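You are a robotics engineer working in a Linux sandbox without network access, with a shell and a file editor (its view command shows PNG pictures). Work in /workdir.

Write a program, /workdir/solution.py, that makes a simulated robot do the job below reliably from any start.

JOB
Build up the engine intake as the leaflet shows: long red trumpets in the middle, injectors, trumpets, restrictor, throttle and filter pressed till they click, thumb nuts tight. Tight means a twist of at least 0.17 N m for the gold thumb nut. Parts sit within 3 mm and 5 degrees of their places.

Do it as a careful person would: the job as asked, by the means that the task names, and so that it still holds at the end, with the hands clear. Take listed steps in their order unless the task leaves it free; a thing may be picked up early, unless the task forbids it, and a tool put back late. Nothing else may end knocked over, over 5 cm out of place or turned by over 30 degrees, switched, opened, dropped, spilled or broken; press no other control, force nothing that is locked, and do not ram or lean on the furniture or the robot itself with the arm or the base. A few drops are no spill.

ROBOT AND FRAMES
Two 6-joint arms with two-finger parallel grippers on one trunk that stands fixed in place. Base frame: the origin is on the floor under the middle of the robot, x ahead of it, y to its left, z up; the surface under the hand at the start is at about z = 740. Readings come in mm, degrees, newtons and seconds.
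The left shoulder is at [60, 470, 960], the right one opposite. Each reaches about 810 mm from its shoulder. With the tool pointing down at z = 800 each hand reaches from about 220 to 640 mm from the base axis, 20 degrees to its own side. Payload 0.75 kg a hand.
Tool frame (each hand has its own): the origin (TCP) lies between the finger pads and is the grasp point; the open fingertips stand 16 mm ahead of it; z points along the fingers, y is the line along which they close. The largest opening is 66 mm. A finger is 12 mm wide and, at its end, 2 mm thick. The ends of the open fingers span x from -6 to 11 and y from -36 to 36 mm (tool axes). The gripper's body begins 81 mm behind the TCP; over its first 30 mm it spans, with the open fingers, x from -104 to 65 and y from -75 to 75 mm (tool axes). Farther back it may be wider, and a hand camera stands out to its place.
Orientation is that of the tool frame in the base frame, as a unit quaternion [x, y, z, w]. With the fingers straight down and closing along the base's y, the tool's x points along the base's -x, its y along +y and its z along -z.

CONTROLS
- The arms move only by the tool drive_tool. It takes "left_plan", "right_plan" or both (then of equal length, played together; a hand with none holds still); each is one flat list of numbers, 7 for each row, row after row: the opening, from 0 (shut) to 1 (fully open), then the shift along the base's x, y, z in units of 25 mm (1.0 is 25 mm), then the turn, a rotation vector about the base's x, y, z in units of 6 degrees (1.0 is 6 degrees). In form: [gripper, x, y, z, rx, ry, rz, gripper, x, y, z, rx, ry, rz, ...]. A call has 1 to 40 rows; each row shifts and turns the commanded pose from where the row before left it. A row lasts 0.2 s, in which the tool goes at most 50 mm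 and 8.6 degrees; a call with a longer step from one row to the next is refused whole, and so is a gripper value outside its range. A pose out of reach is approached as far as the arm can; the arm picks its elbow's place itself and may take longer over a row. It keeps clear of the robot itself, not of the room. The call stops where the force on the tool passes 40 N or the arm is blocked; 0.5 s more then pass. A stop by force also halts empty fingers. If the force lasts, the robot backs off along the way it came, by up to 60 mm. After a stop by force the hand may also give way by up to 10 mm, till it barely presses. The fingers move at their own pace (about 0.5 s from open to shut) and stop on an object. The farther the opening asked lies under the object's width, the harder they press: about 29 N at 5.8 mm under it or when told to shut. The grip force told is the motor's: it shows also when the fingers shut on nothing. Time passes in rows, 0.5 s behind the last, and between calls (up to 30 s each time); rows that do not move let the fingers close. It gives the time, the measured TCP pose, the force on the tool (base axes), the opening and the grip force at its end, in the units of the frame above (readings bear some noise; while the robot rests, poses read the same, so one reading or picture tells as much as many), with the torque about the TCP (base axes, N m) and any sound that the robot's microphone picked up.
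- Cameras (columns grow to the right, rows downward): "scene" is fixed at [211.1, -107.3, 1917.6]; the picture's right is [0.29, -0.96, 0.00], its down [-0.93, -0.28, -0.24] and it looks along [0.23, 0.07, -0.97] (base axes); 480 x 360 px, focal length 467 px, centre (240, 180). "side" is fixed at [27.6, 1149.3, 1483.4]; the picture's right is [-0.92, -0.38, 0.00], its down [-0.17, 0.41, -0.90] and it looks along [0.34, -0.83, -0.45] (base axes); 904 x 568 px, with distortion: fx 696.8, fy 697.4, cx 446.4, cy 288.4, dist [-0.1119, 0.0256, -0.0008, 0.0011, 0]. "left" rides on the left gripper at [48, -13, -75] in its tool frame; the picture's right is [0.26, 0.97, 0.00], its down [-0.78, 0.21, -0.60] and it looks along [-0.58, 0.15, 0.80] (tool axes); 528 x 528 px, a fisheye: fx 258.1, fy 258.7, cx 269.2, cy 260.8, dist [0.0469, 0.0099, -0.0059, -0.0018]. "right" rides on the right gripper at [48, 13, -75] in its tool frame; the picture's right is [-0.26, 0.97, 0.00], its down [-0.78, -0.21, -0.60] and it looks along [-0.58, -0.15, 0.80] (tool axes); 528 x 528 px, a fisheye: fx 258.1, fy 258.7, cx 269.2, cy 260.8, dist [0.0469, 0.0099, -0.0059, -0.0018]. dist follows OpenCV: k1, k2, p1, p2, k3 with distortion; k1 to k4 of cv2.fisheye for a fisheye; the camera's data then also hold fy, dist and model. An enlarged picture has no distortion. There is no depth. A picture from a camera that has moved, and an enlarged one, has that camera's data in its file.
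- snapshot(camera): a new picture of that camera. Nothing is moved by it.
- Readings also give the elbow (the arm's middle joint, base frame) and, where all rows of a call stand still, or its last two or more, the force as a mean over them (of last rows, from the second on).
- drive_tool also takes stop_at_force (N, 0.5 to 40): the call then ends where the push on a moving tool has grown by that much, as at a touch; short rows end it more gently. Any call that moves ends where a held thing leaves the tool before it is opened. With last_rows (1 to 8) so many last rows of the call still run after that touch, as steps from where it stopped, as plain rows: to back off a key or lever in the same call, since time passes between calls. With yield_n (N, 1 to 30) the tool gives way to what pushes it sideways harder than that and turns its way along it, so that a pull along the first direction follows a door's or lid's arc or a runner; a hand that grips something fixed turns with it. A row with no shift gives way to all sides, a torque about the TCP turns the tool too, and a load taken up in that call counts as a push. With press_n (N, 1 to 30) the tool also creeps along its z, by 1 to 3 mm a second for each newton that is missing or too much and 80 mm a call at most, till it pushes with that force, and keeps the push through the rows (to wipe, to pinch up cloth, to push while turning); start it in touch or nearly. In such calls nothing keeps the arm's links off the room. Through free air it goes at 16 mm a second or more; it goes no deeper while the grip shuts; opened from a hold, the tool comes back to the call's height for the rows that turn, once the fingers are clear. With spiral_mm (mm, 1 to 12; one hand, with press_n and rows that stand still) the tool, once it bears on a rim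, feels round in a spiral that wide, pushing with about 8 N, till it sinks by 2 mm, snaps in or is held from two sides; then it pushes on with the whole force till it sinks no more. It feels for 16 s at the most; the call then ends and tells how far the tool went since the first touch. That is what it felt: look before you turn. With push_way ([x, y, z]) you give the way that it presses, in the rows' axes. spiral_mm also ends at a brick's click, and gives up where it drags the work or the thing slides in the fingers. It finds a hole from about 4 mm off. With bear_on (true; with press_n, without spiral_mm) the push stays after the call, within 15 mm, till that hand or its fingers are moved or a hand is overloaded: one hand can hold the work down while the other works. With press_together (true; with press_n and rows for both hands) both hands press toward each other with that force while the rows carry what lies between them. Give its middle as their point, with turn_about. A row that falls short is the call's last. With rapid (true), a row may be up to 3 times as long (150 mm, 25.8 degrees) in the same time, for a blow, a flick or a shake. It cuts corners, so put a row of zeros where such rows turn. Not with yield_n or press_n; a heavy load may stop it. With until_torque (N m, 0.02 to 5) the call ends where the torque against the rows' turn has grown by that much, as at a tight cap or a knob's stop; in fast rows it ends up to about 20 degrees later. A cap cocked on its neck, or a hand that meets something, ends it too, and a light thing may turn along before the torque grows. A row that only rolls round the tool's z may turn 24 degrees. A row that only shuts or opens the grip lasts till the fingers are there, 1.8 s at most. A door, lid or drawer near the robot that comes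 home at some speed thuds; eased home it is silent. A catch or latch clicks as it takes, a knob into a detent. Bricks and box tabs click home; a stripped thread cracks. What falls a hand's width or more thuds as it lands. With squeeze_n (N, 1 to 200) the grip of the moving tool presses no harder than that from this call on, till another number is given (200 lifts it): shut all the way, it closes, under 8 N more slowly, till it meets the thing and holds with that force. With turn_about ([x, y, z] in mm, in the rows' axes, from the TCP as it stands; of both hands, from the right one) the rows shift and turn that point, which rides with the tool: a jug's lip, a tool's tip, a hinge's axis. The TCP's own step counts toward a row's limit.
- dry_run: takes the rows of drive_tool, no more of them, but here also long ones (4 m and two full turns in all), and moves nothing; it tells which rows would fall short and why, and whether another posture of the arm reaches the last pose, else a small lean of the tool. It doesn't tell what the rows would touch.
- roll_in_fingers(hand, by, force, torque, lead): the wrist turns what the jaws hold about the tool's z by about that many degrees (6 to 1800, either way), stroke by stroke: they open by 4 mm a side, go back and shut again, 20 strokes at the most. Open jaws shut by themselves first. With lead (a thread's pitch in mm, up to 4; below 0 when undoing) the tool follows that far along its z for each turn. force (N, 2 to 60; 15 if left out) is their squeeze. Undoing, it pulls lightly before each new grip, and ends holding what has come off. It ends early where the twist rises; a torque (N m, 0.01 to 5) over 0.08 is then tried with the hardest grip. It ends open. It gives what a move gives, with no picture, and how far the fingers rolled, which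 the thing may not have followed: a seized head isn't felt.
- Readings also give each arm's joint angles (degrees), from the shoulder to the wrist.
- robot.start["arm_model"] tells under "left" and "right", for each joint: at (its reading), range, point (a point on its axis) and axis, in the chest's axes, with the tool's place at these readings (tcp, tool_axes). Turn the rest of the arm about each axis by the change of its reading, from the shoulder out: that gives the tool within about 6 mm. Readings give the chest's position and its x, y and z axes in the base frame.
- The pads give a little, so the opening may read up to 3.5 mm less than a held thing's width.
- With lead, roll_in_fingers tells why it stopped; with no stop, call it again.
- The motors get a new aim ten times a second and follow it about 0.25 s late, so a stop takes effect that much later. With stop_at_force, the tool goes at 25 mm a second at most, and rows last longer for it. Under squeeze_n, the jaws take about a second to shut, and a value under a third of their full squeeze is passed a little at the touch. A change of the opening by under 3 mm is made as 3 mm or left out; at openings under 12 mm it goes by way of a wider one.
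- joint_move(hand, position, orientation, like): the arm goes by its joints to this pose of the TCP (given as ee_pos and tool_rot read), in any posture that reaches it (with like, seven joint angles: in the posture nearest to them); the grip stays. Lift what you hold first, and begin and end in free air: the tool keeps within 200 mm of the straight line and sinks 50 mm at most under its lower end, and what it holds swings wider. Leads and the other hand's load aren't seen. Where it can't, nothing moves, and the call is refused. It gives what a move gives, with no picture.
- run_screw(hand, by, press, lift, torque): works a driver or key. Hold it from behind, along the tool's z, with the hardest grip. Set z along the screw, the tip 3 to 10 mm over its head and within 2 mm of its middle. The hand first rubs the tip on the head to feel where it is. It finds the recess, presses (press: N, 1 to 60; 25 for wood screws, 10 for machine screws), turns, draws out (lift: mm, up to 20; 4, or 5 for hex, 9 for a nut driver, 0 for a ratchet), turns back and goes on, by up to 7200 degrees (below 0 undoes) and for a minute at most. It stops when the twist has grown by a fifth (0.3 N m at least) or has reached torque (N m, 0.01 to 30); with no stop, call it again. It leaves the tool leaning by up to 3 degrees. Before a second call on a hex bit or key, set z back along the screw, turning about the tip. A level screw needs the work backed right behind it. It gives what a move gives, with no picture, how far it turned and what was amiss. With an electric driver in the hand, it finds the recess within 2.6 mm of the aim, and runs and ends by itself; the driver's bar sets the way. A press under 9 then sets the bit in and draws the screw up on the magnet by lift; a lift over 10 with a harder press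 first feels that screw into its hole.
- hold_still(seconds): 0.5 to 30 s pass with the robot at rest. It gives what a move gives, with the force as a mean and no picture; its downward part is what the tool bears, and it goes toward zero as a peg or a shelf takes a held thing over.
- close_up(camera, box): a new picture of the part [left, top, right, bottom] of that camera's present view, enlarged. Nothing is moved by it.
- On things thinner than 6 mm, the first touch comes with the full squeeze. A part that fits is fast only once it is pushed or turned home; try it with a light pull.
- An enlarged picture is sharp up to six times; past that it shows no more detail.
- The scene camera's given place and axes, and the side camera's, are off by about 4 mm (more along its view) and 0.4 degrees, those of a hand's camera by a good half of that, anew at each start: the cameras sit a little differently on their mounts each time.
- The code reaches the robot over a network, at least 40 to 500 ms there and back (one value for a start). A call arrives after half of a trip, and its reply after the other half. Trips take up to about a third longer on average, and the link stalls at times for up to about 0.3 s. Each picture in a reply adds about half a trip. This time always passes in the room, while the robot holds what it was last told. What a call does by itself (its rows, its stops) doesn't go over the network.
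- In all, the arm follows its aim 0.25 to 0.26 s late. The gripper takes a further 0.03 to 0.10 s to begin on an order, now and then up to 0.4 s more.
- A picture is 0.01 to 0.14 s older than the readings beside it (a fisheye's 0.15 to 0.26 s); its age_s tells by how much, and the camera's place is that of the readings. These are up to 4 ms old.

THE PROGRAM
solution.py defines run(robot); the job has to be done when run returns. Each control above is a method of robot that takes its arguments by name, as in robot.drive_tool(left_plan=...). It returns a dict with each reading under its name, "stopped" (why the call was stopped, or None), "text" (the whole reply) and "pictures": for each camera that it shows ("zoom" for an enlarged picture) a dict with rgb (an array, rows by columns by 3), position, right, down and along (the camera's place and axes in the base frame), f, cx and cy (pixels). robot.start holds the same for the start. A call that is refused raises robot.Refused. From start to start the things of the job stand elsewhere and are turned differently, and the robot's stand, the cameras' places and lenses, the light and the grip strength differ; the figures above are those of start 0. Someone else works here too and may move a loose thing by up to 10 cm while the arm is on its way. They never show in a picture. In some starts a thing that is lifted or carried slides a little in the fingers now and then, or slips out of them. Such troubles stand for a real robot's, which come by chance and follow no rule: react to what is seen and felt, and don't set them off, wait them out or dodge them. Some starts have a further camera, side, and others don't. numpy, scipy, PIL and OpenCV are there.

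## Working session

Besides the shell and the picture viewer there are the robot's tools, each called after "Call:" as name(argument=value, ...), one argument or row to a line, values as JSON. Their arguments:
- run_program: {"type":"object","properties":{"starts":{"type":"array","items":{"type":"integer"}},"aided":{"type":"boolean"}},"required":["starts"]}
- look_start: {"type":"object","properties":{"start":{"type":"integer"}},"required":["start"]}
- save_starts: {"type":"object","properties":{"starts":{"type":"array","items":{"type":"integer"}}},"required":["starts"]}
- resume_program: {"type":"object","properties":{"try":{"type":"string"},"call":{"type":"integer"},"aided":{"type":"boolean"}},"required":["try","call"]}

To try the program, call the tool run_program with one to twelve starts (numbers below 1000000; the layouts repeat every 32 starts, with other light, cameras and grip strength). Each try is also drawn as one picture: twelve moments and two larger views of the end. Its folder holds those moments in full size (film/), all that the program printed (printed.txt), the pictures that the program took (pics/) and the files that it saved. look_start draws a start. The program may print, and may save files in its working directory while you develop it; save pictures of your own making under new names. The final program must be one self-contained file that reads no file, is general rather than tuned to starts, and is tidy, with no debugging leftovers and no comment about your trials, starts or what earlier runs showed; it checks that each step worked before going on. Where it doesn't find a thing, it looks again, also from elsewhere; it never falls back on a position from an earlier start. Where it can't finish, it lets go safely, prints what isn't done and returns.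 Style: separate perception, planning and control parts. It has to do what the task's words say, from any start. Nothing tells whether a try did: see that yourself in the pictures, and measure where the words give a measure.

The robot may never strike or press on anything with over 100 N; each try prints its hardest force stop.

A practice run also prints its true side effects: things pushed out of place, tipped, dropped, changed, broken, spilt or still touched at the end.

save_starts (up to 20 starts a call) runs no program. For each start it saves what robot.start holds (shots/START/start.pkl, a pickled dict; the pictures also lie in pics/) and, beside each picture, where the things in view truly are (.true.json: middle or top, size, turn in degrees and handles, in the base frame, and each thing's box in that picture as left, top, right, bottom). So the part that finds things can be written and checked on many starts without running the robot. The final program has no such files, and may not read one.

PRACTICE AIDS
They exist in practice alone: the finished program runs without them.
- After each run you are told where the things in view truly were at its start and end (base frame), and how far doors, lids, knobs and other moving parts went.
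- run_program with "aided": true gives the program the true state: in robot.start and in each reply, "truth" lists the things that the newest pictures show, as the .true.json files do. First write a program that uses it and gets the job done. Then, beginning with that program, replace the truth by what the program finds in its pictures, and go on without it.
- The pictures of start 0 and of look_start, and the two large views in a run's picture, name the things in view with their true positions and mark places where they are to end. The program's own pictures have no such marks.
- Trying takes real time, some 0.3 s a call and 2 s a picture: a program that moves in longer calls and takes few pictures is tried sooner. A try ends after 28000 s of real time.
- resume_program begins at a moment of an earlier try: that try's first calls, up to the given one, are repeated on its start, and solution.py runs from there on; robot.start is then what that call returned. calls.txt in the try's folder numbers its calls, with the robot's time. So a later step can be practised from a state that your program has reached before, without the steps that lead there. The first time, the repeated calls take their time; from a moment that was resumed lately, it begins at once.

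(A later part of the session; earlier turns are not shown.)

Call:
resume_program(
  try="042_start16",
  call=218,
  aided=true,
)

```text
start 16: the program ran to its end; ended at 555 s after 105 calls; force stops 0; side effects: none; picture: runs/049_start16/film.png
truly, at the start (base frame, mm): rail pillar middle [584.0, 296.0, 763.0], turned -123.0 degrees; rail pillar middle [648.0, 321.0, 763.0], turned -77.0 degrees; fuel rail middle [283.0, 77.0, 749.0], turned -89.0 degrees; plenum cover middle [519.0, 493.0, 778.0], turned -19.0 degrees; fuel injector middle [352.0, 244.0, 773.0], turned -87.0 degrees; fuel injector middle [355.0, 189.0, 773.0], turned -87.0 degrees; fuel injector middle [358.0, 134.0, 773.0], turned -87.0 degrees; fuel injector middle [361.0, 79.0, 773.0], turned -87.0 degrees; gold thumb nut middle [281.0, 324.0, 746.0], turned -51.0 degrees; gold thumb nut middle [254.0, 277.0, 746.0], turned -64.0 degrees; short intake trumpet middle [351.0, 9.0, 758.0], turned -91.0 degrees; long intake trumpet middle [282.0, -149.0, 765.0], turned -123.0 degrees; long intake trumpet middle [452.0, -59.0, 765.0], turned -123.0 degrees; short intake trumpet middle [348.0, -255.0, 758.0], turned -115.0 degrees; gold thumb nut middle [503.0, 280.0, 746.0], turned -63.0 degrees; gold thumb nut middle [405.0, 368.0, 746.0], turned -62.0 degrees
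truly, at the end (base frame, mm): rail pillar middle [427.0, 44.0, 777.0], turned -174.0 degrees; rail pillar middle [427.0, 185.0, 777.0], turned -137.0 degrees; fuel rail middle [427.0, 114.0, 809.0], turned -90.0 degrees; plenum cover middle [519.0, 493.0, 778.0], turned -19.0 degrees; fuel injector middle [423.0, 10.0, 782.0], turned -92.0 degrees; fuel injector middle [423.0, 220.0, 782.0], turned -91.0 degrees; fuel injector middle [423.0, 80.0, 782.0], turned -91.0 degrees; fuel injector middle [423.0, 150.0, 782.0], turned -90.0 degrees; gold thumb nut middle [281.0, 324.0, 746.0], turned -51.0 degrees; gold thumb nut middle [254.0, 277.0, 746.0], turned -64.0 degrees; short intake trumpet middle [366.0, 8.0, 758.0], turned -91.0 degrees; long intake trumpet middle [282.0, -149.0, 765.0], turned -123.0 degrees; long intake trumpet middle [452.0, -59.0, 765.0], turned -123.0 degrees; short intake trumpet middle [348.0, -255.0, 758.0], turned -115.0 degrees; gold thumb nut middle [503.0, 280.0, 746.0], turned -63.0 degrees; gold thumb nut middle [405.0, 368.0, 746.0], turned -62.0 degrees
248 MISHAP the fuel rail has toppled
done 3 clock 555.0
real 218s
```

```bash
cd /workdir && ./mk.sh && awk 'length>120{print FILENAME": "FNR}' solution.py; python dev/lint.py; rm -rf src_v11; cp -r src src_v11; md5sum solution.py; wc solution.py; grep -n "print(\|open(\|truth\|pickle" solution.py; cat src/a_head.py src/c_things.py src/cc_robot.py
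```

```text
UNDEF top y
UNDEF top solid
UNDEF top roll
UNUSED edges along
UNUSED edges eye
UNUSED edges eye
UNUSED edges step
UNUSED board half_width
UNUSED free_slots taken
UNUSED fingers opening
UNUSED hand_balls opening
UNUSED hand_balls x
UNUSED ground cell
UNUSED ground ray
UNUSED patches beneath
UNUSED toppled point
UNUSED find sigma
UNUSED squashed across
UNUSED squashed share
UNUSED others left_out
UNUSED loose kind
UNUSED stance_costs obstacles
UNUSED stance_costs tried
UNUSED around thing
UNUSED free_spots yaw
UNUSED resting_places slots
UNUSED lambda postures
UNUSED lambda limits
UNUSED without gone
UNUSED move_aside point
UNUSED sweep a
UNUSED sweep b
UNUSED plan_route raised
UNUSED plan_stance obstacles
UNUSED plan_stance bringer
UNUSED lambda n
UNUSED jacobian spot
UNUSED jacobian T
UNUSED jacobian turn
UNUSED swing point
UNUSED swing lean
UNUSED push goal
UNUSED dip turn
UNUSED creep step
UNUSED make_room arm
a83956e2be39b1f3d750a73895ad8300  solution.py
  2225  14063 111372 solution.py
2143:            print(f"Not right: the {part.kind.name} has clicked home {self.askew(part):.0f} degrees askew.")
2221:        print(f"Stopped, as {trouble}. Not done:", ", ".join(name for name, _ in LEAFLET_STEPS if name not in job.done))
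2225:        print(f"The hands are not clear, as {trouble}.")
"""Builds up the engine intake on its jig with two soft arms.

The parts of the file, in order: geometry; the shapes of the things and of the robot;
perception; planning; the control of one arm; and the job, which ties them together.
Lengths are in mm and angles in radians unless a name says otherwise. A pose is a 4 x 4 matrix.
"""
import itertools

import cv2
import numpy as np
from scipy.spatial import ConvexHull
from scipy.spatial.transform import Rotation


class Mishap(Exception):
    """Something that went wrong and may come right with a new look and a new try."""


class Trouble(Exception):
    """Something that keeps the job from going on."""


# ======================================================================================
# Geometry
# ======================================================================================
DEG = np.pi / 180
UP = np.array([0.0, 0.0, 1.0])


def rot_x(a):
    c, s = np.cos(a), np.sin(a)
    return np.array([[1, 0, 0], [0, c, -s], [0, s, c]])


def rot_y(a):
    c, s = np.cos(a), np.sin(a)
    return np.array([[c, 0, s], [0, 1, 0], [-s, 0, c]])


def rot_z(a):
    c, s = np.cos(a), np.sin(a)
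    return np.array([[c, -s, 0], [s, c, 0], [0, 0, 1]])


def rot_of(vector):
    return cv2.Rodrigues(np.asarray(vector, float))[0]


def rotvec(R):
    return Rotation.from_matrix(R).as_rotvec()


def pose(R=np.eye(3), p=(0, 0, 0)):
    T = np.eye(4)
    T[:3, :3], T[:3, 3] = R, p
    return T


def upright(x, y, z, yaw=0.0):
    return pose(rot_z(yaw), (x, y, z))


def spun(T, angle):
    """A pose turned about its own z axis."""
    return T @ pose(rot_z(angle))


def inv(T):
    return pose(T[:3, :3].T, -T[:3, :3].T @ T[:3, 3])


def apply(T, points):
    return np.asarray(points, float) @ T[:3, :3].T + T[:3, 3]


def shifted(T, by):
    return T + pose(p=by) - np.eye(4)


def nudge(twist):
    """The pose of a small shift (first three numbers) and turn (last three)."""
    return pose(rot_of(twist[3:]), twist[:3])


def twist_of(T):
    return np.r_[T[:3, 3], rotvec(T[:3, :3])]


def yaw_of(T):
    return np.arctan2(T[1, 0] - T[0, 1], T[0, 0] + T[1, 1])


def tilt_of(T):
    return np.arccos(np.clip(T[2, 2], -1, 1))


def standing(T):
    """Whether the z axis of a pose points more or less up."""
    return T[2, 2] > 0.7


def wrap(angle, period=2 * np.pi):
    return (angle + period / 2) % period - period / 2


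def length(v):
    return np.linalg.norm(v, axis=-1)


def spread(shift, turn_deg):
    """Six standard deviations from those of a shift (mm) and of a turn (degrees)."""
    return np.r_[np.broadcast_to(shift, 3), np.broadcast_to(turn_deg, 3) * DEG]


def apart(A, B, shift, turn_deg):
    """How far two poses are apart, in units of a shift (mm) and a turn (degrees)."""
    return length(twist_of(inv(A) @ B) / spread(shift, turn_deg))


def between(A, B, step, turn_step=7.5 * DEG):
    """Evenly spaced poses on the straight way from A to B, without A."""
    shift, turn = B[:3, 3] - A[:3, 3], rotvec(B[:3, :3] @ A[:3, :3].T)
    count = int(max(length(shift) / step, length(turn) / turn_step)) + 1
    return [pose(rot_of(turn * t) @ A[:3, :3], A[:3, 3] + shift * t) for t in np.arange(1, count + 1) / count]


class Kind:
    """What is known about a sort of thing. Its frame lies in the middle of its foot, turned as it
    is on the finished intake. period is the turn after which it looks the same (0 if round);
    face is the height of the edges that show best from above; paint, if it has a colour, is the
    range of its hue (degrees) and its least saturation. A soft kind is squashed by the fingers."""

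    def __init__(self, name, solids, count, face, paint=None, period=0.0, soft=False):
        self.name, self.solids, self.count = name, solids, count
        self.face, self.paint, self.period, self.soft = face, paint, period, soft
        self.low = np.min([s.low for s in solids], 0)
        self.high = np.max([s.high for s in solids], 0)
        self.height = self.high[2]
        self.middle = np.array([0, 0, self.height / 2])
        self.flipped = pose(rot_y(np.pi), 2 * self.middle)
        self.lying = self.on_its_side() if isinstance(solids[0], Round) else None

    def on_its_side(self):
        """The pose in which it lies over the origin with its top toward +x."""
        radii, heights = (self.solids[0].wall - (0, self.middle[2])).T
        level, slope = min(((radii * np.cos(a) - heights * np.sin(a)).max(), a) for a in np.arange(-15, 15, 0.5) * DEG)
        R = rot_y(np.pi / 2 - slope)
        return pose(R, level * UP - R @ self.middle)


def board(half_width, run, rise):
    corners = [(x, y, z) for x, z in ((0, 2), (run, rise), (run, 0)) for y in (-half_width, half_width)]
    return Hull(corners, [(0, 1), (0, 2), (1, 3), (2, 3)], sparse=2)


def trumpet(height):
    wall = [(18.3, 0), (18.3, 7.5), (21, 7.5), (21, 10.5), (19, 12.5), (19, height - 14), (21.5, height - 6),
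            (26, height - 2), (26, height)]
    bore = [(16, 0), (16, height - 14), (19.5, height - 4), (23.5, height)]
    return [Round(wall, bore, [(26, height - 0.5), (21, 7.5)])]


TABLE_Z = 740.0
CYLINDERS_Y = (-105, -35, 35, 105)
STUDS_Y = (-70, 70)
FRONT_X = -78.0
PLATE_Z, BOSS_Z, DECK_Z, FRONT_TIP_Z, REAR_TIP_Z = 13.9, 25.9, 55.9, 90.3, 130.3
FLUTE = 20 * DEG
RACK_SLOTS_Y, RACK_FLOOR_Z = (-82.5, -27.5, 27.5, 82.5), 6.5
THROTTLE_SHAFT = pose(rot_x(np.pi / 2), (0, 0, 19.4))
RAIL_ON_ITS_SIDE = pose(rot_y(np.pi / 2), (-9, 0, 11))

JIG = Kind("jig", [
    Slab(rectangle(-114, 50, -150, 150), 0, 7.4, levels=(), sparse=2),
    Slab(rectangle(-112.8, -99.2, -30, 30), 7, 8.2),
    Slab(rectangle(-94, 26, -128, 128), 7.4, PLATE_Z, sparse=2),
    Slab(clipped(44, 148, 5.3, 17.8), 47, DECK_Z, holes=[(0, y, 19) for y in CYLINDERS_Y], sparse=2),
    *[Round(cylinder(23, PLATE_Z, 47), cylinder(19, PLATE_Z, 47), at=(0, y), outline=False) for y in CYLINDERS_Y],
    *[Round([(11, PLATE_Z), (11, BOSS_Z - 1), (10, BOSS_Z)], [(5.3, PLATE_Z), (5.3, BOSS_Z - 0.8), (6, BOSS_Z)],
            [(11, PLATE_Z), (5.3, BOSS_Z - 0.8)], at=(FRONT_X, y)) for y in CYLINDERS_Y],
    *[Round(cylinder(2.85, PLATE_Z, FRONT_TIP_Z), at=(FRONT_X, y)) for y in STUDS_Y],
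    *[Round(cylinder(2.85, DECK_Z, REAR_TIP_Z), at=(0, y)) for y in STUDS_Y],
], 1, DECK_Z, period=2 * np.pi)
LEAFLET = Kind("leaflet", [board(210, 149, 259)], 1, 2, period=2 * np.pi)
RACK = Kind("rack", [Slab(rectangle(-20, 20, -105, 105), 0, 17, sparse=1.5)], 1, 17, (20, 50, 0.3), np.pi)
INJECTOR = Kind("injector", [
    Round([(4.2, 0), (4.9, 0.9), (4.9, 11), (7.7, 11), (7.7, 23), (8, 23), (8, 40), (5.6, 44.5), (4.9, 44.5),
           (4.9, 51.3), (3.4, 52.8)],
          rings=[(4.9, 0.9), (7.7, 11), (8, 23), (4.9, 51.3), (3.4, 52.8)]),
    Slab(rectangle(-15.4, -6, -6, 6), 29.4, 38, levels=(29.4,)),
    Laid(Slab(rectangle(30.3, 36.7, -4.3, 4.3), 0, 15.4), pose(rot_y(-np.pi / 2))),
], 4, 52.8, (105, 160, 0.42), 2 * np.pi)
PILLAR = Kind("pillar", [
    Round(cylinder(9, 0, 46), [(4.2, 0), (3.25, 1), (3.25, 45), (4.2, 46)],
          [(9, 45.3), (3.25, 45), (4.2, 46), (9, 0.7), (4.2, 0), (3.25, 1)]),
], 2, 45.3)
RAIL = Kind("fuel rail", [
    Slab(rectangle(-11, 11, -122, 122), 0, 18, holes=[(0, y, 3.5) for y in STUDS_Y], levels=(0, 18)),
    Slab(rectangle(-7, 7, -138, 138), 2, 16, levels=()),
], 1, 18, (250, 300, 0.35), np.pi)
RAIL_CUPS = [Round(cylinder(5.3, 0, 8), rings=[(5.3, 0)], at=(0, y), outline=False) for y in CYLINDERS_Y]
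TOPPLED_RAIL = Kind("toppled fuel rail", [Laid(solid, RAIL_ON_ITS_SIDE) for solid in RAIL.solids], 0, 22,
                    period=2 * np.pi)
NUT = Kind("thumb nut", [
    Knurl(11.1, 0.45, 18, 3.3, 3, 13),
    Round(cylinder(7, 0, 3), rings=[(7, 0), (3.3, 0)], outline=False),
], 4, 13, (34, 64, 0.5))
SHORT = Kind("short trumpet", trumpet(36), 2, 36, (195, 240, 0.45))
LONG = Kind("long trumpet", trumpet(50), 2, 50, (-16, 12, 0.6))
COVER = Kind("plenum cover", [
    Slab(clipped(41, 145, 5.2, 17.4), 0, 62, holes=[(0, y, 3.7) for y in STUDS_Y], sparse=2),
    Round([(23.1, 62), (23.1, 75), (21.9, 76)], [(18.2, 62), (18.2, 75), (19.2, 76)],
          [(23.1, 75), (21.9, 76), (18.2, 75), (23.1, 63)]),
], 1, 62, period=np.pi)
RESTRICTOR = Kind("restrictor", [
    Round([(17.9, 0), (17.9, 9), (21.8, 9), (21.8, 13.8), (18.2, 15.5), (13.1, 35), (13.1, 41), (21.9, 47), (21.9, 59)],
          [(14, 0), (10, 40), (18, 50), (18, 58), (19.4, 59)], [(21.9, 59), (19.4, 59), (21.9, 47), (21.8, 9.5)]),
], 1, 59, (12, 34, 0.7))
THROTTLE = Kind("throttle", [
    Round([(17.9, 0), (17.9, 9), (22.9, 9), (22.9, 28.5), (22, 29.4), (17.9, 29.4), (17.9, 38.3), (17.2, 39)],
          cylinder(14.9, 0, 39), [(17.9, 38.3), (14.9, 38.4), (22.9, 28.5), (22.9, 9.8)]),
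    Laid(Round(cylinder(8, 23, 27.1), rings=[(8, 23), (8, 27.1)]), THROTTLE_SHAFT),
    Laid(Round(cylinder(2.4, -25, 23), rings=[(2.4, -25)]), THROTTLE_SHAFT),
], 1, 39, period=2 * np.pi)
FILTER = Kind("air filter", [
    Round([(28.5, 0), (28.5, 12.1), (27.6, 12.1), (23.1, 51.3), (24.5, 51.3), (24.5, 60.4), (12, 62.3)],
          rings=[(28.5, 0.5), (28.5, 12.1), (24.5, 51.3), (24.5, 60.4)]),
], 1, 60.4, soft=True)
STAND = Kind("room that the arms leave round their stand", [Slab(rectangle(-300, 182, -700, 700), 0, 105)], 1, 105)


class Thing(Body):
    """A thing in the room. One that is astray may have fallen and hasn't been seen from close by since.
    Once it is set on the jig it has a seat, and `move` is the transfer that brought it there."""

    def __init__(self, kind, T, astray=False):
        super().__init__(kind.solids, T)
        self.kind, self.astray = kind, astray
        self.seat, self.move, self.clicked = None, None, False

    @property
    def middle(self):
        return apply(self.T, self.kind.middle)

    def coincides(self, other):
        aligned = self.T[:3, 2] @ other.T[:3, 2] > 0.9
        return other.kind is self.kind and aligned and length(self.middle - other.middle) < 10


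def free_slots(things):
    """The poses for injectors in the slots of the rack that are empty."""
    slots = [rack.T @ pose(p=(0, y, RACK_FLOOR_Z)) for rack in things if rack.kind is RACK for y in RACK_SLOTS_Y]
    taken = [thing.middle for thing in things if thing.kind is INJECTOR]
    return [slot for slot in slots if all(length(middle - apply(slot, INJECTOR.middle)) > 20 for middle in taken)]


class Seat:
    """Where a part belongs on the jig. It first meets what takes it `depth` above that, and comes to
    `rest` above it till it is pressed or screwed home. host is the kind that takes it, if not the jig."""

    def __init__(self, kind, x, y, z, depth, rest=0.0, host=None):
        self.kind, self.T, self.depth, self.rest, self.host = kind, pose(p=(x, y, z)), depth, rest, host


LEAFLET_STEPS = (
    ("injectors", [Seat(INJECTOR, FRONT_X, y, 15.5, 10.5, 1.5) for y in CYLINDERS_Y]),
    ("rail pillars", [Seat(PILLAR, FRONT_X, y, PLATE_Z, FRONT_TIP_Z - PLATE_Z) for y in STUDS_Y]),
    ("fuel rail", [Seat(RAIL, FRONT_X, 0, 60, FRONT_TIP_Z - 60)]),
    ("nuts on the rail", [Seat(NUT, FRONT_X, y, 78, FRONT_TIP_Z - 78, 6.3) for y in STUDS_Y]),
    ("trumpets", [Seat(LONG if abs(y) < 70 else SHORT, 0, y, 48, 8, 1.5) for y in CYLINDERS_Y]),
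    ("plenum cover", [Seat(COVER, 0, 0, DECK_Z, REAR_TIP_Z - DECK_Z)]),
    ("nuts on the cover", [Seat(NUT, 0, y, 118, REAR_TIP_Z - 118, 6.3) for y in STUDS_Y]),
    ("restrictor", [Seat(RESTRICTOR, 0, 0, 123, 9, 1.5, COVER)]),
    ("throttle", [Seat(THROTTLE, 0, 0, 173, 9, 1.5, RESTRICTOR)]),
    ("air filter", [Seat(FILTER, 0, 0, 202.8, 9, 1.2, THROTTLE)]),
)


# ======================================================================================
# The robot's build
# ======================================================================================
UPPER_ARM, ELBOW_OFFSET, FOREARM, WRIST_TO_TCP = 305.94, 11.31 * DEG, 300.0, 199.7
FULL_OPENING = 66.0
PINCH = np.array([2.0, 0.0, 10.0])   # the point between the fingertips that holds a thing
TIP = np.array([7.5, 0.0, 15.5])     # the point between the fingertips that presses on a thing


def tool_pose(q):
    """The tool's pose, seen from the shoulder, at the six joint angles."""
    waist = rot_z(q[0])
    forearm = waist @ rot_y(q[1] + q[2])
    R = forearm @ rot_z(q[3]) @ rot_y(q[4]) @ rot_z(q[5])
    upper_arm = waist @ rot_y(q[1] + ELBOW_OFFSET)
    return pose(R, upper_arm[:, 2] * UPPER_ARM + forearm[:, 2] * FOREARM + R[:, 2] * WRIST_TO_TCP)


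def joint_angles(T):
    """The joint angles for a tool pose, or a row of them, seen from the shoulder; for one too far, a straight arm."""
    x, y, z = (T[..., :3, 3] - T[..., :3, 2] * WRIST_TO_TCP).T
    cosine = (x * x + y * y + z * z - UPPER_ARM ** 2 - FOREARM ** 2) / (2 * UPPER_ARM * FOREARM)
    bend = np.arccos(np.clip(cosine, -1, 1))
    waist = np.arctan2(y, x)
    pitch = np.arctan2(np.hypot(x, y), z) - np.arctan2(FOREARM * np.sin(bend), UPPER_ARM + FOREARM * np.cos(bend))
    M = Rotation.from_euler("ZY", np.stack([waist, pitch + bend], -1)).inv().as_matrix() @ T[..., :3, :3]
    return np.stack([waist, pitch - ELBOW_OFFSET, bend + ELBOW_OFFSET, np.arctan2(M[..., 1, 2], M[..., 0, 2]),
                     np.arccos(np.clip(M[..., 2, 2], -1, 1)), np.arctan2(M[..., 2, 1], -M[..., 2, 0])], -1)


def hand_turn(heading, roll, lean):
    """The orientation of a tool whose fingers lean from straight down toward a heading, and whose jaws
    are rolled out of level; for arrays of angles, an array of orientations."""
    angles = np.stack(np.broadcast_arrays(heading, roll, np.pi - lean), -1)
    return Rotation.from_euler("ZXY", angles.reshape(-1, 3)).as_matrix().reshape(*angles.shape, 3)


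def hand_pose(point, heading, lean):
    """The pose of a tool with level jaws that pinches at a point."""
    R = hand_turn(heading, 0, lean)
    return pose(R, point - R @ PINCH)


def heading_of(T):
    return np.arctan2(-T[..., 0, 1], T[..., 1, 1])


def roll_of(T):
    return np.arcsin(np.clip(T[..., 2, 1], -1, 1))


def lean_of(T):
    return np.arctan2(-T[..., 2, 0], -T[..., 2, 2])


def lined_up(in_tool):
    """The pose of a thing in the tool frame once the jaws have squared its axis to themselves."""
    hinge = np.cross((0, 1, 0), in_tool[:3, 2])
    R = rot_of(hinge / length(hinge) * np.arcsin(in_tool[1, 2]))
    return pose(R, PINCH - R @ PINCH) @ in_tool


def finger_section(back):
    """A finger's extent in x, and in y from its pad, `back` mm behind its tip."""
    return (np.interp(back, (0, 68, 88), (-3.5, -29, -21)), np.interp(back, (0, 68, 88), (7.5, 27, 21)),
            0.1 * back, min(2 + 0.5 * back, 28))


def fingers(T, opening):
    """The two fingers of a tool at T as a body."""
    corners = np.array([(x, y + opening / 2, 16.0 - back) for back in (0, 52, 68, 88)
                        for x in finger_section(back)[:2] for y in finger_section(back)[2:]])
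    return Body([Hull(corners), Hull(corners * (1, -1, 1))], T)


def hand_balls(opening, camera):
    """Balls (x, y, z, radius) in the tool frame that cover the hand."""
    balls = []
    for back in (1, 3, 5.5, 8.5, 12, 16, 21, 27, 34, 42, 52, 64, 78):
        x0, x1, y0, y1 = finger_section(back)
        r = (y1 - y0) / 2
        for x in np.linspace(x0 + 0.8 * r, x1 - 0.8 * r, 5):
            balls += [(x, side * (opening / 2 + y0 + r), 16 - back, r) for side in (-1, 1)]
    balls += [(x, y, -87, 16) for x in (-8, 8) for y in np.linspace(-64, 64, 11)]
    balls += [(x, 0, z, 30) for x, z in ((-12, -115), (-5, -145), (0, -175), (0, -205))]
    balls += [(x, y, z, 17) for x, z in ((-50, -122), (-72, -120), (-95, -110), (-98, -122)) for y in (-9, 9)]
    return np.array(balls + [(*(camera + (4.6, 0, -6.4)), 14), (32, camera[1], -85, 8)])
```

```bash
cd /workdir && cat src/f_plan.py
```

```text
# ======================================================================================
# Planning
# ======================================================================================
LONGEST_REACH, HIGHEST_WRIST = 582.0, 550.0   # from the shoulder
PICK_LIFT, RELAY_COST, LOWEST_PINCH = 40.0, 6.0, TABLE_Z + 11
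EASY_ELBOW, LOOSE_TOP, HAND_ROOM = 60 * DEG, TABLE_Z + 78, 130.0
JOINT_RANGE = np.array([[-100, -60, 31, -115, 16, -165], [100, 67, 150, 115, 120, 165]]) * DEG
SLANTS, ALL_ROUND = np.arange(-180, 180, 5) * DEG, np.arange(-180, 180, 10)
# The least and the most lean of the tool, the most that its heading differs from the arm's own, and the most roll.
USUAL, UTMOST, TIPPING = map(tuple, np.array([(8, 62, 92, 42), (-62, 77, 165, 42), (-30, 36, 165, 60)]) * DEG)
# The toppled rail on its edge, tilted past its balance toward its underside.
TIPPED = pose(rot_y(-50 * DEG)) @ pose(p=(9, 0, 0))


class Grip:
    """A way to hold a kind: the height of the pinch on its axis, its width there, the spins of the tool about
    that axis (degrees), its weight, the squeeze, and the push that it gets in this grip (N). With a roll
    (degrees) the jaws close on it out of level."""

    spot = PINCH

    def __init__(self, height, width, spins=ALL_ROUND, weight=0.4, squeeze=200, push=0, slack=12.0, roll=0):
        self.height, self.width, self.spins, self.roll = height, width, np.multiply(spins, DEG), roll * DEG
        self.weight, self.squeeze, self.push = weight, squeeze, push
        self.opening = min(width + slack, FULL_OPENING)

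    def poses(self, T, roll=0.0):
        """The tool's poses on a thing at T, for each slant against its axis and each spin."""
        point, R = apply(T, (0, 0, self.height)), T[:3, :3] @ hand_turn(self.spins, roll, SLANTS[:, None])
        poses = np.tile(np.eye(4), (*R.shape[:2], 1, 1))
        poses[..., :3, :3], poses[..., :3, 3] = R, np.r_[point[:2], max(point[2], LOWEST_PINCH)] - R @ self.spot
        return poses


class Press(Grip):
    """How the fingertips bear on a kind that clicks: at which height and how far apart. To reach a shoulder
    they pass the neck above it with some slack."""

    spot = TIP

    def __init__(self, height, width, spins=ALL_ROUND, slack=0.0):
        super().__init__(height, width, spins, slack=slack)


GRIPS = {
    INJECTOR: Grip(33, 16, (-6, 0, 6), push=20),
    PILLAR: Grip(40, 18),
    RAIL: Grip(12, 22, (-90, 90), 1.3),
    TOPPLED_RAIL: Grip(19, 18, (-90, 90), 1.3, slack=9),
    NUT: Grip(11.5, 22.5, weight=0.1),
    SHORT: Grip(31, 52),
    LONG: Grip(45, 52),
    COVER: Grip(74.5, 46, weight=3.3),
    RESTRICTOR: Grip(55, 43.5, push=29),
    THROTTLE: Grip(39.2, 35.8, weight=0.9, slack=7.5),
    FILTER: Grip(59.5, 49, squeeze=14),
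}
# Grips with which a thing is stood up or taken out of a tight spot, but not fitted.
SPARE_GRIPS = {
    INJECTOR: [Grip(52, 12), Grip(18, 15.4)],
    PILLAR: [Grip(43, 18, roll=25), Grip(43, 18, roll=-25)],
    RAIL: [Grip(14, 22, (-90, 90), 1.3, roll=roll) for roll in (-15, 15)],
    TOPPLED_RAIL: [Grip(19, 18, (-90, 90), 1.3, slack=9, roll=roll) for roll in (-15, 15)],
    NUT: [Grip(4.5, 22.5, weight=0.1)],
    SHORT: [Grip(5, 42)],
    LONG: [Grip(5, 42)],
    RESTRICTOR: [Grip(8, 43.5)],
    THROTTLE: [Grip(0.6, 35.8, weight=0.9, slack=7.5)],
    FILTER: [Grip(4, 57, squeeze=14)],
}
PRESSES = {
    INJECTOR: Press(41, 0, (-6, 0, 6), slack=22),
    SHORT: Press(36, 44),
    LONG: Press(50, 44),
    RESTRICTOR: Press(59, 37.7),
    THROTTLE: Press(29.4, 38, slack=6),
    FILTER: Press(62.3, 14),
}
# Where a hand hovers across the rail, so that its camera sees the top and one side.
LOOK_ACROSS = Grip(60, 54, (-30, 0, 30, 150, 180, 210))


def all_grips(kind):
    return [GRIPS[kind], *SPARE_GRIPS.get(kind, ())]


def ease(q):
    """How far joint angles stay from the ends of their useful range; negative if beyond."""
    return np.minimum(q - JOINT_RANGE[0], JOINT_RANGE[1] - q).min(-1)


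def stretch(q):
    """How much straighter than is good the elbow is; there the friction shows as a large force."""
    return np.maximum(EASY_ELBOW - q[..., 2], 0)


def clearance(balls, poses, bodies, within, floor=TABLE_Z - 2):
    """For each pose, the least gap between balls that ride with it and the floor or the bodies."""
    poses = np.reshape(poses, (-1, 4, 4))
    centres = balls[:, :3] @ poses[:, :3, :3].transpose(0, 2, 1) + poses[:, None, :3, 3]
    gaps = centres[..., 2] - floor
    low, high = centres.min((0, 1)), centres.max((0, 1))
    reach = within + balls[:, 3].max()
    for body in bodies:
        corners = np.vstack(body.corners())
        if (corners.min(0) - reach < high).all() and (corners.max(0) + reach > low).all():
            gaps = np.minimum(gaps, body.distance(centres, reach))
    return np.minimum((gaps - balls[:, 3]).min(1), within)


def has_room(arm, T, obstacles):
    """Whether the arm can take the hand, as it is now, to a pose, and the hand touches nothing there."""
    balls = hand_balls(arm.opening, arm.mount[:3, 3])
    return ease(arm.calibration.joints(T)) > -4 * DEG and clearance(balls, T, obstacles, 6.0)[0] > 0


def skin(kind):
    """Points that mark the bottom, the middle and the top of a kind."""
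    ticks = [np.linspace(a, b, int((b - a) / 14) + 2) for a, b in zip(kind.low[:2], kind.high[:2])]
    grid = np.stack(np.meshgrid(*ticks, [0, kind.height / 2, kind.height]), -1).reshape(-1, 3)
    if not kind.period:
        grid[:, :2] /= np.maximum(length(grid[:, :2]) / kind.high[0], 1)[:, None]
    return grid


def natural_heading(arm, points):
    return np.arctan2(points[..., 1] - arm.shoulder[1], points[..., 0] - arm.shoulder[0])


def stance_costs(arm, poses, grip, obstacles, lift, limits=UTMOST):
    """What it costs to take each pose with the jaws open and to rise from it by `lift`: infinite if it can't
    be done, otherwise low where the arm is at ease, the hand has room and no like pose was tried in vain."""
    poses = np.asarray(poses)
    lean, roll = lean_of(poses), np.abs(roll_of(poses))
    askew = np.abs(wrap(heading_of(poses) - natural_heading(arm, poses[..., :3, 3])))
    costs = (askew / (60 * DEG)) ** 2 + ((lean - 22 * DEG) / (22 * DEG)) ** 2 + 3 * (lean > 57 * DEG)
    costs += (roll / (15 * DEG)) ** 2
    possible = (lean > limits[0]) & (lean < limits[1]) & (askew < limits[2]) & (roll < limits[3])
    if possible.any():
        joints = np.array([arm.calibration.joints(shifted(poses[possible], rise * UP)) for rise in (0, lift)])
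        eases, strains = ease(joints).min(0), stretch(joints).max(0)
        costs[possible] += 3 * np.exp(-eases / (6 * DEG)) + (1 + 2 * grip.weight) * (strains / (14 * DEG)) ** 2
        possible[possible.copy()] = eases > 0
    if possible.any():
        balls = hand_balls(grip.opening, arm.mount[:3, 3])
        balls[:, 3] += np.interp(-balls[:, 2], (-10, 70), (0, 4))
        raised = [shifted(poses[possible], rise * UP) for rise in (0, 12, 25, 45)]
        room = np.min([clearance(balls, at, obstacles, 6.0) for at in raised], 0)
        costs[possible] += np.where(room > 0, (6 - room) ** 2 / 6, np.inf)
        for tried in arm.tried:
            costs[possible] += [2 * np.exp(-apart(T, tried, 20, 12) ** 2) for T in poses[possible]]
    return np.where(possible, costs, np.inf)


def fouls(arm, poses, grip, body):
    """At which poses the hand touches the thing that it is to grip, on its way down or beside the pinch."""
    camera = arm.mount[:3, 3]
    gap = lambda opening, rise: clearance(hand_balls(opening, camera), shifted(poses, rise * UP), [body], 3.0, 0)
    return (gap(grip.width + 3, 0) < 0) | (np.min([gap(grip.opening, rise) for rise in range(0, 60, 8)], 0) < 2)


def lowest(costs):
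    return np.unravel_index(costs.argmin(), costs.shape)


def cheapest(transfers):
    return min(transfers, key=lambda transfer: transfer.cost, default=Transfer())


class Transfer:
    """How an arm takes a thing somewhere: the grip, the tool's poses and the thing's at both ends, and the cost."""

    def __init__(self, cost=np.inf, arm=None, thing=None, grip=None, pick=None, place=None, goal=None):
        self.cost, self.arm, self.thing, self.grip = cost, arm, thing, grip
        self.pick, self.place, self.origin, self.goal = pick, place, thing and thing.T, goal
        self.final = True

    def then(self, rest):
        """Makes this the first leg of a longer way."""
        self.cost, self.final = self.cost + RELAY_COST + rest.cost, False
        return self


class Planner:
    """Plans transfers among things that stand still."""

    def __init__(self, arms, things, table):
        self.arms, self.things, self.table, self.known = arms, things, table, {}

    def around(self, thing):
        return [other for other in self.things if other is not thing]

    def stances(self, arm, thing, grip, T, lift, limits, roll=0.0):
        """The tool's poses on a thing at T, and their costs."""
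        key = (arm, grip, T.tobytes(), limits, roll)
            poses = grip.poses(T, roll)
            costs = stance_costs(arm, poses, grip, self.around(thing), lift, limits)
            fine = np.isfinite(costs)
            if not grip.roll and limits is not TIPPING and fine.any():
                costs[fine] += np.where(fouls(arm, poses[fine], grip, Body(thing.solids, T)), np.inf, 0)
            self.known[key] = poses, costs

    def pick_cost(self, arm, thing, grip, T, limits=UTMOST):
        return self.stances(arm, thing, grip, T, PICK_LIFT, limits, grip.roll)[1].min()

    def transfer(self, arm, thing, grip, source, goal, lift, limits=USUAL):
        """The best way for an arm to take a thing from one pose to another, which it enters from `lift` above."""
        picks, pick_costs = self.stances(arm, thing, grip, source, PICK_LIFT, limits, grip.roll)
        period, options = thing.kind.period if standing(goal) or thing.kind.lying is None else 0, []
        for turn in np.arange(0, 6.2, period or 7) if np.isfinite(pick_costs).any() else ():
            places, place_costs = self.stances(arm, thing, grip, spun(goal, turn), lift, limits)
            costs = pick_costs[:, :, None] + place_costs[:, None, :]
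            slant, a, b = lowest(np.where(np.eye(len(grip.spins)), costs, np.inf) if period else costs)
            if np.isfinite(costs[slant, a, b]) and (a == b or not period):
                reached = spun(goal, turn + grip.spins[b] - grip.spins[a]) if thing.kind.period else goal
                pick, place = picks[slant, a], places[slant, b]
                options.append(Transfer(costs[slant, a, b], arm, thing, grip, pick, place, reached))
        return cheapest(options)

    def free_spots(self, thing, posture):
        """The poses on the table at which a thing has room in a posture, and what their lack of room costs."""
        kind, spots = thing.kind, []
        grid = list(itertools.product(range(260, 560, 30), range(-390, 391, 30)))
        period = kind.period if standing(posture) else 2 * np.pi
        for yaw in np.arange(0, period or 0.1, 15 * DEG if period == np.pi else 45 * DEG):
            poses = np.array([upright(x, y, TABLE_Z, yaw) @ posture for x, y in grid])
            points = skin(kind) @ poses[0, :3, :3].T + poses[:, None, :3, 3]
            room = np.min([body.distance(points, 70.0).min(1) for body in self.around(thing)], 0)
            within = np.minimum(-self.table.distance(points).max(1), 60)
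            costs = (np.maximum(45 - room, 0) / 20) ** 2 + (70 - room) / 50 + ((60 - within) / 30) ** 2
            spots += [spot for spot, r, w in zip(zip(poses, costs), room, within) if r > 14 and w > 15]
        return spots

    def resting_places(self, thing, arms, posture):
        """Various free poses for a thing in a posture, those first that are handy for all of the arms."""
        if thing.kind is INJECTOR and standing(posture):
            slots = free_slots(self.around(thing))
            return [upright(*slot[:3, 3], yaw * DEG) for yaw in sorted(ALL_ROUND[::3], key=abs) for slot in slots]
        key, chosen = (thing, arms, posture.tobytes()), []
            unhandy = lambda T: sum(((length(T[:2, 3] - arm.shoulder[:2]) - 480) / 140) ** 4 for arm in arms)
            for T, _ in sorted(self.free_spots(thing, posture), key=lambda spot: spot[1] + unhandy(spot[0])):
                if len(chosen) < 24 and all(apart(T, other, 55, 10) > 1 for other in chosen):
                    chosen.append(T)
            self.known[key] = chosen

    def way(self, thing, source, postures, goal, lift, limits):
        """The first leg of the best way to the goal on which a thing is set down in each of the postures in
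        turn. It bears the cost of the whole way."""
        main, options = GRIPS[thing.kind], []
        if not postures:
            return cheapest(self.transfer(arm, thing, main, source, goal, lift) for arm in self.arms)
        grips = all_grips(thing.kind) if limits is UTMOST else [main]
        last = min(self.arms, key=lambda arm: self.stances(arm, thing, main, goal, lift, USUAL)[1].min())
        rest = lambda leg: self.way(thing, leg.goal, postures[1:], goal, lift, limits)
        for arm, grip in itertools.product(self.arms, grips):
            if self.pick_cost(arm, thing, grip, source, limits) < cheapest(options).cost - RELAY_COST:
                places = self.resting_places(thing, (arm, last if len(postures) == 1 else arm), postures[0])
                legs = (self.transfer(arm, thing, grip, source, T, PICK_LIFT, limits) for T in places)
                legs = (leg.then(rest(leg)) for leg in legs if leg.arm)
                options += itertools.islice((leg for leg in legs if np.isfinite(leg.cost)), 4 - len(postures))
        return cheapest(options)

    def best_way(self, candidates, goal, lift):
        """The cheapest transfer that brings one of the candidates to the goal, or on its way there."""
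        erect, lying = np.eye(4), candidates[0].kind.lying
        ways = lambda postures, limits: [self.way(thing, thing.T, postures, goal, lift, limits) for thing in candidates]
        best = cheapest(ways([], USUAL))
        if best.cost > RELAY_COST + 3:
            best = cheapest([best] + ways([erect], USUAL))
        for postures in ([erect], [erect, erect], [lying, erect]):
            if best.arm is None and postures[0] is not None:
                best = cheapest(ways(postures, UTMOST))
        return best

    def without(self, *gone):
        return Planner(self.arms, [thing for thing in self.things if thing not in gone], self.table)

    def move_aside(self, thing, point):
        """The best transfer that sets a thing down well away from a point."""
        options = []
        for arm, grip in itertools.product(self.arms, all_grips(thing.kind)):
            places = [T for T in self.resting_places(thing, (arm,), np.eye(4))
                      if not Body(thing.solids, T).nears(point, HAND_ROOM)]
            legs = (self.transfer(arm, thing, grip, thing.T, T, PICK_LIFT, UTMOST) for T in places)
            options += itertools.islice((leg.then(Transfer(0)) for leg in legs if leg.arm), 3)
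        return cheapest(options)

    def clearing_move(self, thing, goal, lift):
        """The transfer that sets aside what hems a thing in most, if only loose parts keep it from the goal."""
        near = [other for other in self.around(thing)
                if other.kind in GRIPS and other.seat is None and other.nears(thing.middle, HAND_ROOM)]
        if not near or self.without(*near).best_way([thing], goal, lift).arm is None:
            return Transfer()
        ways = list(itertools.product(self.arms, all_grips(thing.kind)))
        cost_left = lambda other: min(self.without(other).pick_cost(arm, thing, grip, thing.T) for arm, grip in ways)
        near.sort(key=lambda other: (cost_left(other), length(other.middle - thing.middle)))
        moves = (self.move_aside(other, thing.middle) for other in near)
        return next((move for move in moves if move.arm), Transfer())

    def next_move(self, candidates, goal, lift):
        """The next transfer toward the goal: that of a candidate or else that of a part which hems one in."""
        best = self.best_way(candidates, goal, lift)
        return best if best.arm else cheapest(self.clearing_move(thing, goal, lift) for thing in candidates)

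    def tipping_move(self, thing):
        """The best transfer that leaves the toppled rail where it falls back onto its underside."""
        return cheapest(self.transfer(arm, thing, grip, thing.T, T, PICK_LIFT, TIPPING)
                        for arm, grip in itertools.product(self.arms, all_grips(thing.kind))
                        for T in self.resting_places(thing, (arm,), TIPPED))

    def put_away(self, arm):
        """A pose for the hand's load and one for the tool: where the load came from or, if it has shifted too much
        for that, elsewhere."""
        thing = arm.load
        spins = ALL_ROUND * DEG if thing.kind.lying is not None else [0.0]
        postures = [posture for posture in (np.eye(4), thing.kind.lying) if posture is not None]
        elsewhere = [self.resting_places(thing, (arm,), posture) for posture in postures]
        for goal in itertools.chain([thing.move.origin], *elsewhere):
            places = [spun(goal, spin) @ inv(arm.in_tool) for spin in spins]
            costs = stance_costs(arm, places, arm.grip, self.around(thing), PICK_LIFT)
            if np.isfinite(costs.min()):
                return spun(goal, spins[costs.argmin()]), places[costs.argmin()]
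        return thing.move.origin, thing.move.pick


def polar(arm, T):
    """A pose as the wrist's distance, bearing and height from the shoulder, the heading against that
    bearing, the lean and the roll."""
    wrist = T[:3, 3] - T[:3, 2] * WRIST_TO_TCP - arm.shoulder
    bearing = np.arctan2(wrist[1], wrist[0])
    return np.array([length(wrist[:2]), bearing, wrist[2], wrap(heading_of(T) - bearing), lean_of(T), roll_of(T)])


def from_polar(arm, numbers):
    distance, bearing, height, heading, lean, roll = numbers
    height = min(height, HIGHEST_WRIST)
    distance = min(distance, np.sqrt(LONGEST_REACH ** 2 - height ** 2))
    R = rot_z(bearing + heading) @ rot_x(roll) @ rot_y(np.pi - lean)
    wrist = arm.shoulder + (distance * np.cos(bearing), distance * np.sin(bearing), height)
    return pose(R, wrist + R[:, 2] * WRIST_TO_TCP)


def unfolded(arm, numbers):
    """The pose for polar numbers, with the roll or the lean lessened as far as the wrist's range asks."""
    numbers = np.array(numbers)
    while True:
        T = from_polar(arm, numbers)
        q = arm.calibration.joints(T)
        if q[4] > JOINT_RANGE[1, 4] and abs(numbers[5]) > 10 * DEG:
            numbers[5] *= 0.97
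        elif numbers[4] < 0 or (q[4] > JOINT_RANGE[0, 4] - 2 * DEG and abs(q[3]) < JOINT_RANGE[1, 3] + 5 * DEG):
            return T
        else:
            numbers[4] -= 1 * DEG


def sweep(arm, A, B, step, turn_step):
    """Poses from A (left out) to B on a way that swings about the shoulder."""
    a, b = polar(arm, A), polar(arm, B)
    way = [unfolded(arm, a + (b - a) * t) for t in np.linspace(0, 1, 9)]
    count = int(np.ceil(sum(max(length(Q[:3, 3] - P[:3, 3]) / step, length(rotvec(Q[:3, :3] @ P[:3, :3].T)) / turn_step)
                            for P, Q in zip(way, way[1:]))))
    return [unfolded(arm, a + (b - a) * k / count) for k in range(1, count)] + [B]


def plan_route(arm, goal, balls, obstacles):
    """The corners of a way to the goal: up, across above all that stands or may stand there, and down."""
    start, best = arm.tool, (-np.inf, None)
    raised = lambda T, z: unfolded(arm, polar(arm, shifted(T, (z - T[2, 3]) * UP)))
    at_ends = min(clearance(balls, [start, goal], obstacles, 20.0).min() - 1.0, 15.0)
    top = max(start[2, 3], goal[2, 3])
    for corners in [[goal]] + [[raised(start, z), raised(goal, z), goal] for z in np.arange(top, top + 240, 25)]:
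        across, upright_leg = (15.0, LOOSE_TOP - 10), (min(at_ends, 3.0), TABLE_Z - 2)
        needs = [across] if len(corners) == 1 else [upright_leg, across, upright_leg]
        spare = min(clearance(balls, sweep(arm, A, B, 12.0, 5 * DEG), obstacles, 20.0, floor).min() - need
                    for A, B, (need, floor) in zip([start] + corners, corners, needs))
        if spare >= 0:
            return corners
        best = max(best, (spare, corners), key=lambda entry: entry[0])
    return best[1]


def plan_stance(arms, part, grip, obstacles):
    """The arm and the tool's pose for a press on a part or a look at it. The arm that brought it is preferred."""
    poses, bringer = grip.poses(part.T), part.move and part.move.arm
    costs = np.array([stance_costs(arm, poses, grip, obstacles, PICK_LIFT, USUAL) + 2 * (arm is not bringer)
                      for arm in arms])
    if np.isinf(costs.min()):
        raise Trouble(f"no hand can get at the {part.kind.name}")
    which, slant, spin = lowest(costs)
    return arms[which], poses[slant, spin]


def plan_strokes(arms, nut, obstacles):
    """The arm, the lean and the first and last heading for the best strokes that screw a nut down. A stroke
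    spans an odd number of half flutes, so that a nut that has followed it looks changed."""
    grip, options = GRIPS[NUT], []
    point = apply(nut, (0, 0, grip.height))
    for arm, lean in itertools.product(arms, np.arange(0, 56, 5) * DEG):
        headings = natural_heading(arm, point) + np.arange(90, -91, -5) * DEG
        poses = [hand_pose(point, heading, lean) for heading in headings]
        free = np.isfinite(stance_costs(arm, poses, grip, obstacles, 14))
        strains = stretch(np.array([arm.calibration.joints(T) for T in poses]))
        for strain in np.arange(0, 21, 4) * DEG:
            for a, b in np.flatnonzero(np.diff(np.r_[0, free & (strains <= strain), 0])).reshape(-1, 2):
                for span in np.arange(1.5, min((headings[a] - headings[b - 1]) / FLUTE + 0.01, 7)) * FLUTE:
                    merit = np.log(span) - lean / (80 * DEG) - (strain / (16 * DEG)) ** 2
                    options.append((merit, arm, lean, (headings[a] + headings[b - 1]) / 2, span))
    if not options:
        raise Trouble("no hand can get at the nut")
    _, arm, lean, middle, span = max(options, key=lambda option: option[0])
    return arm, lean, middle + span / 2, middle - span / 2
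```

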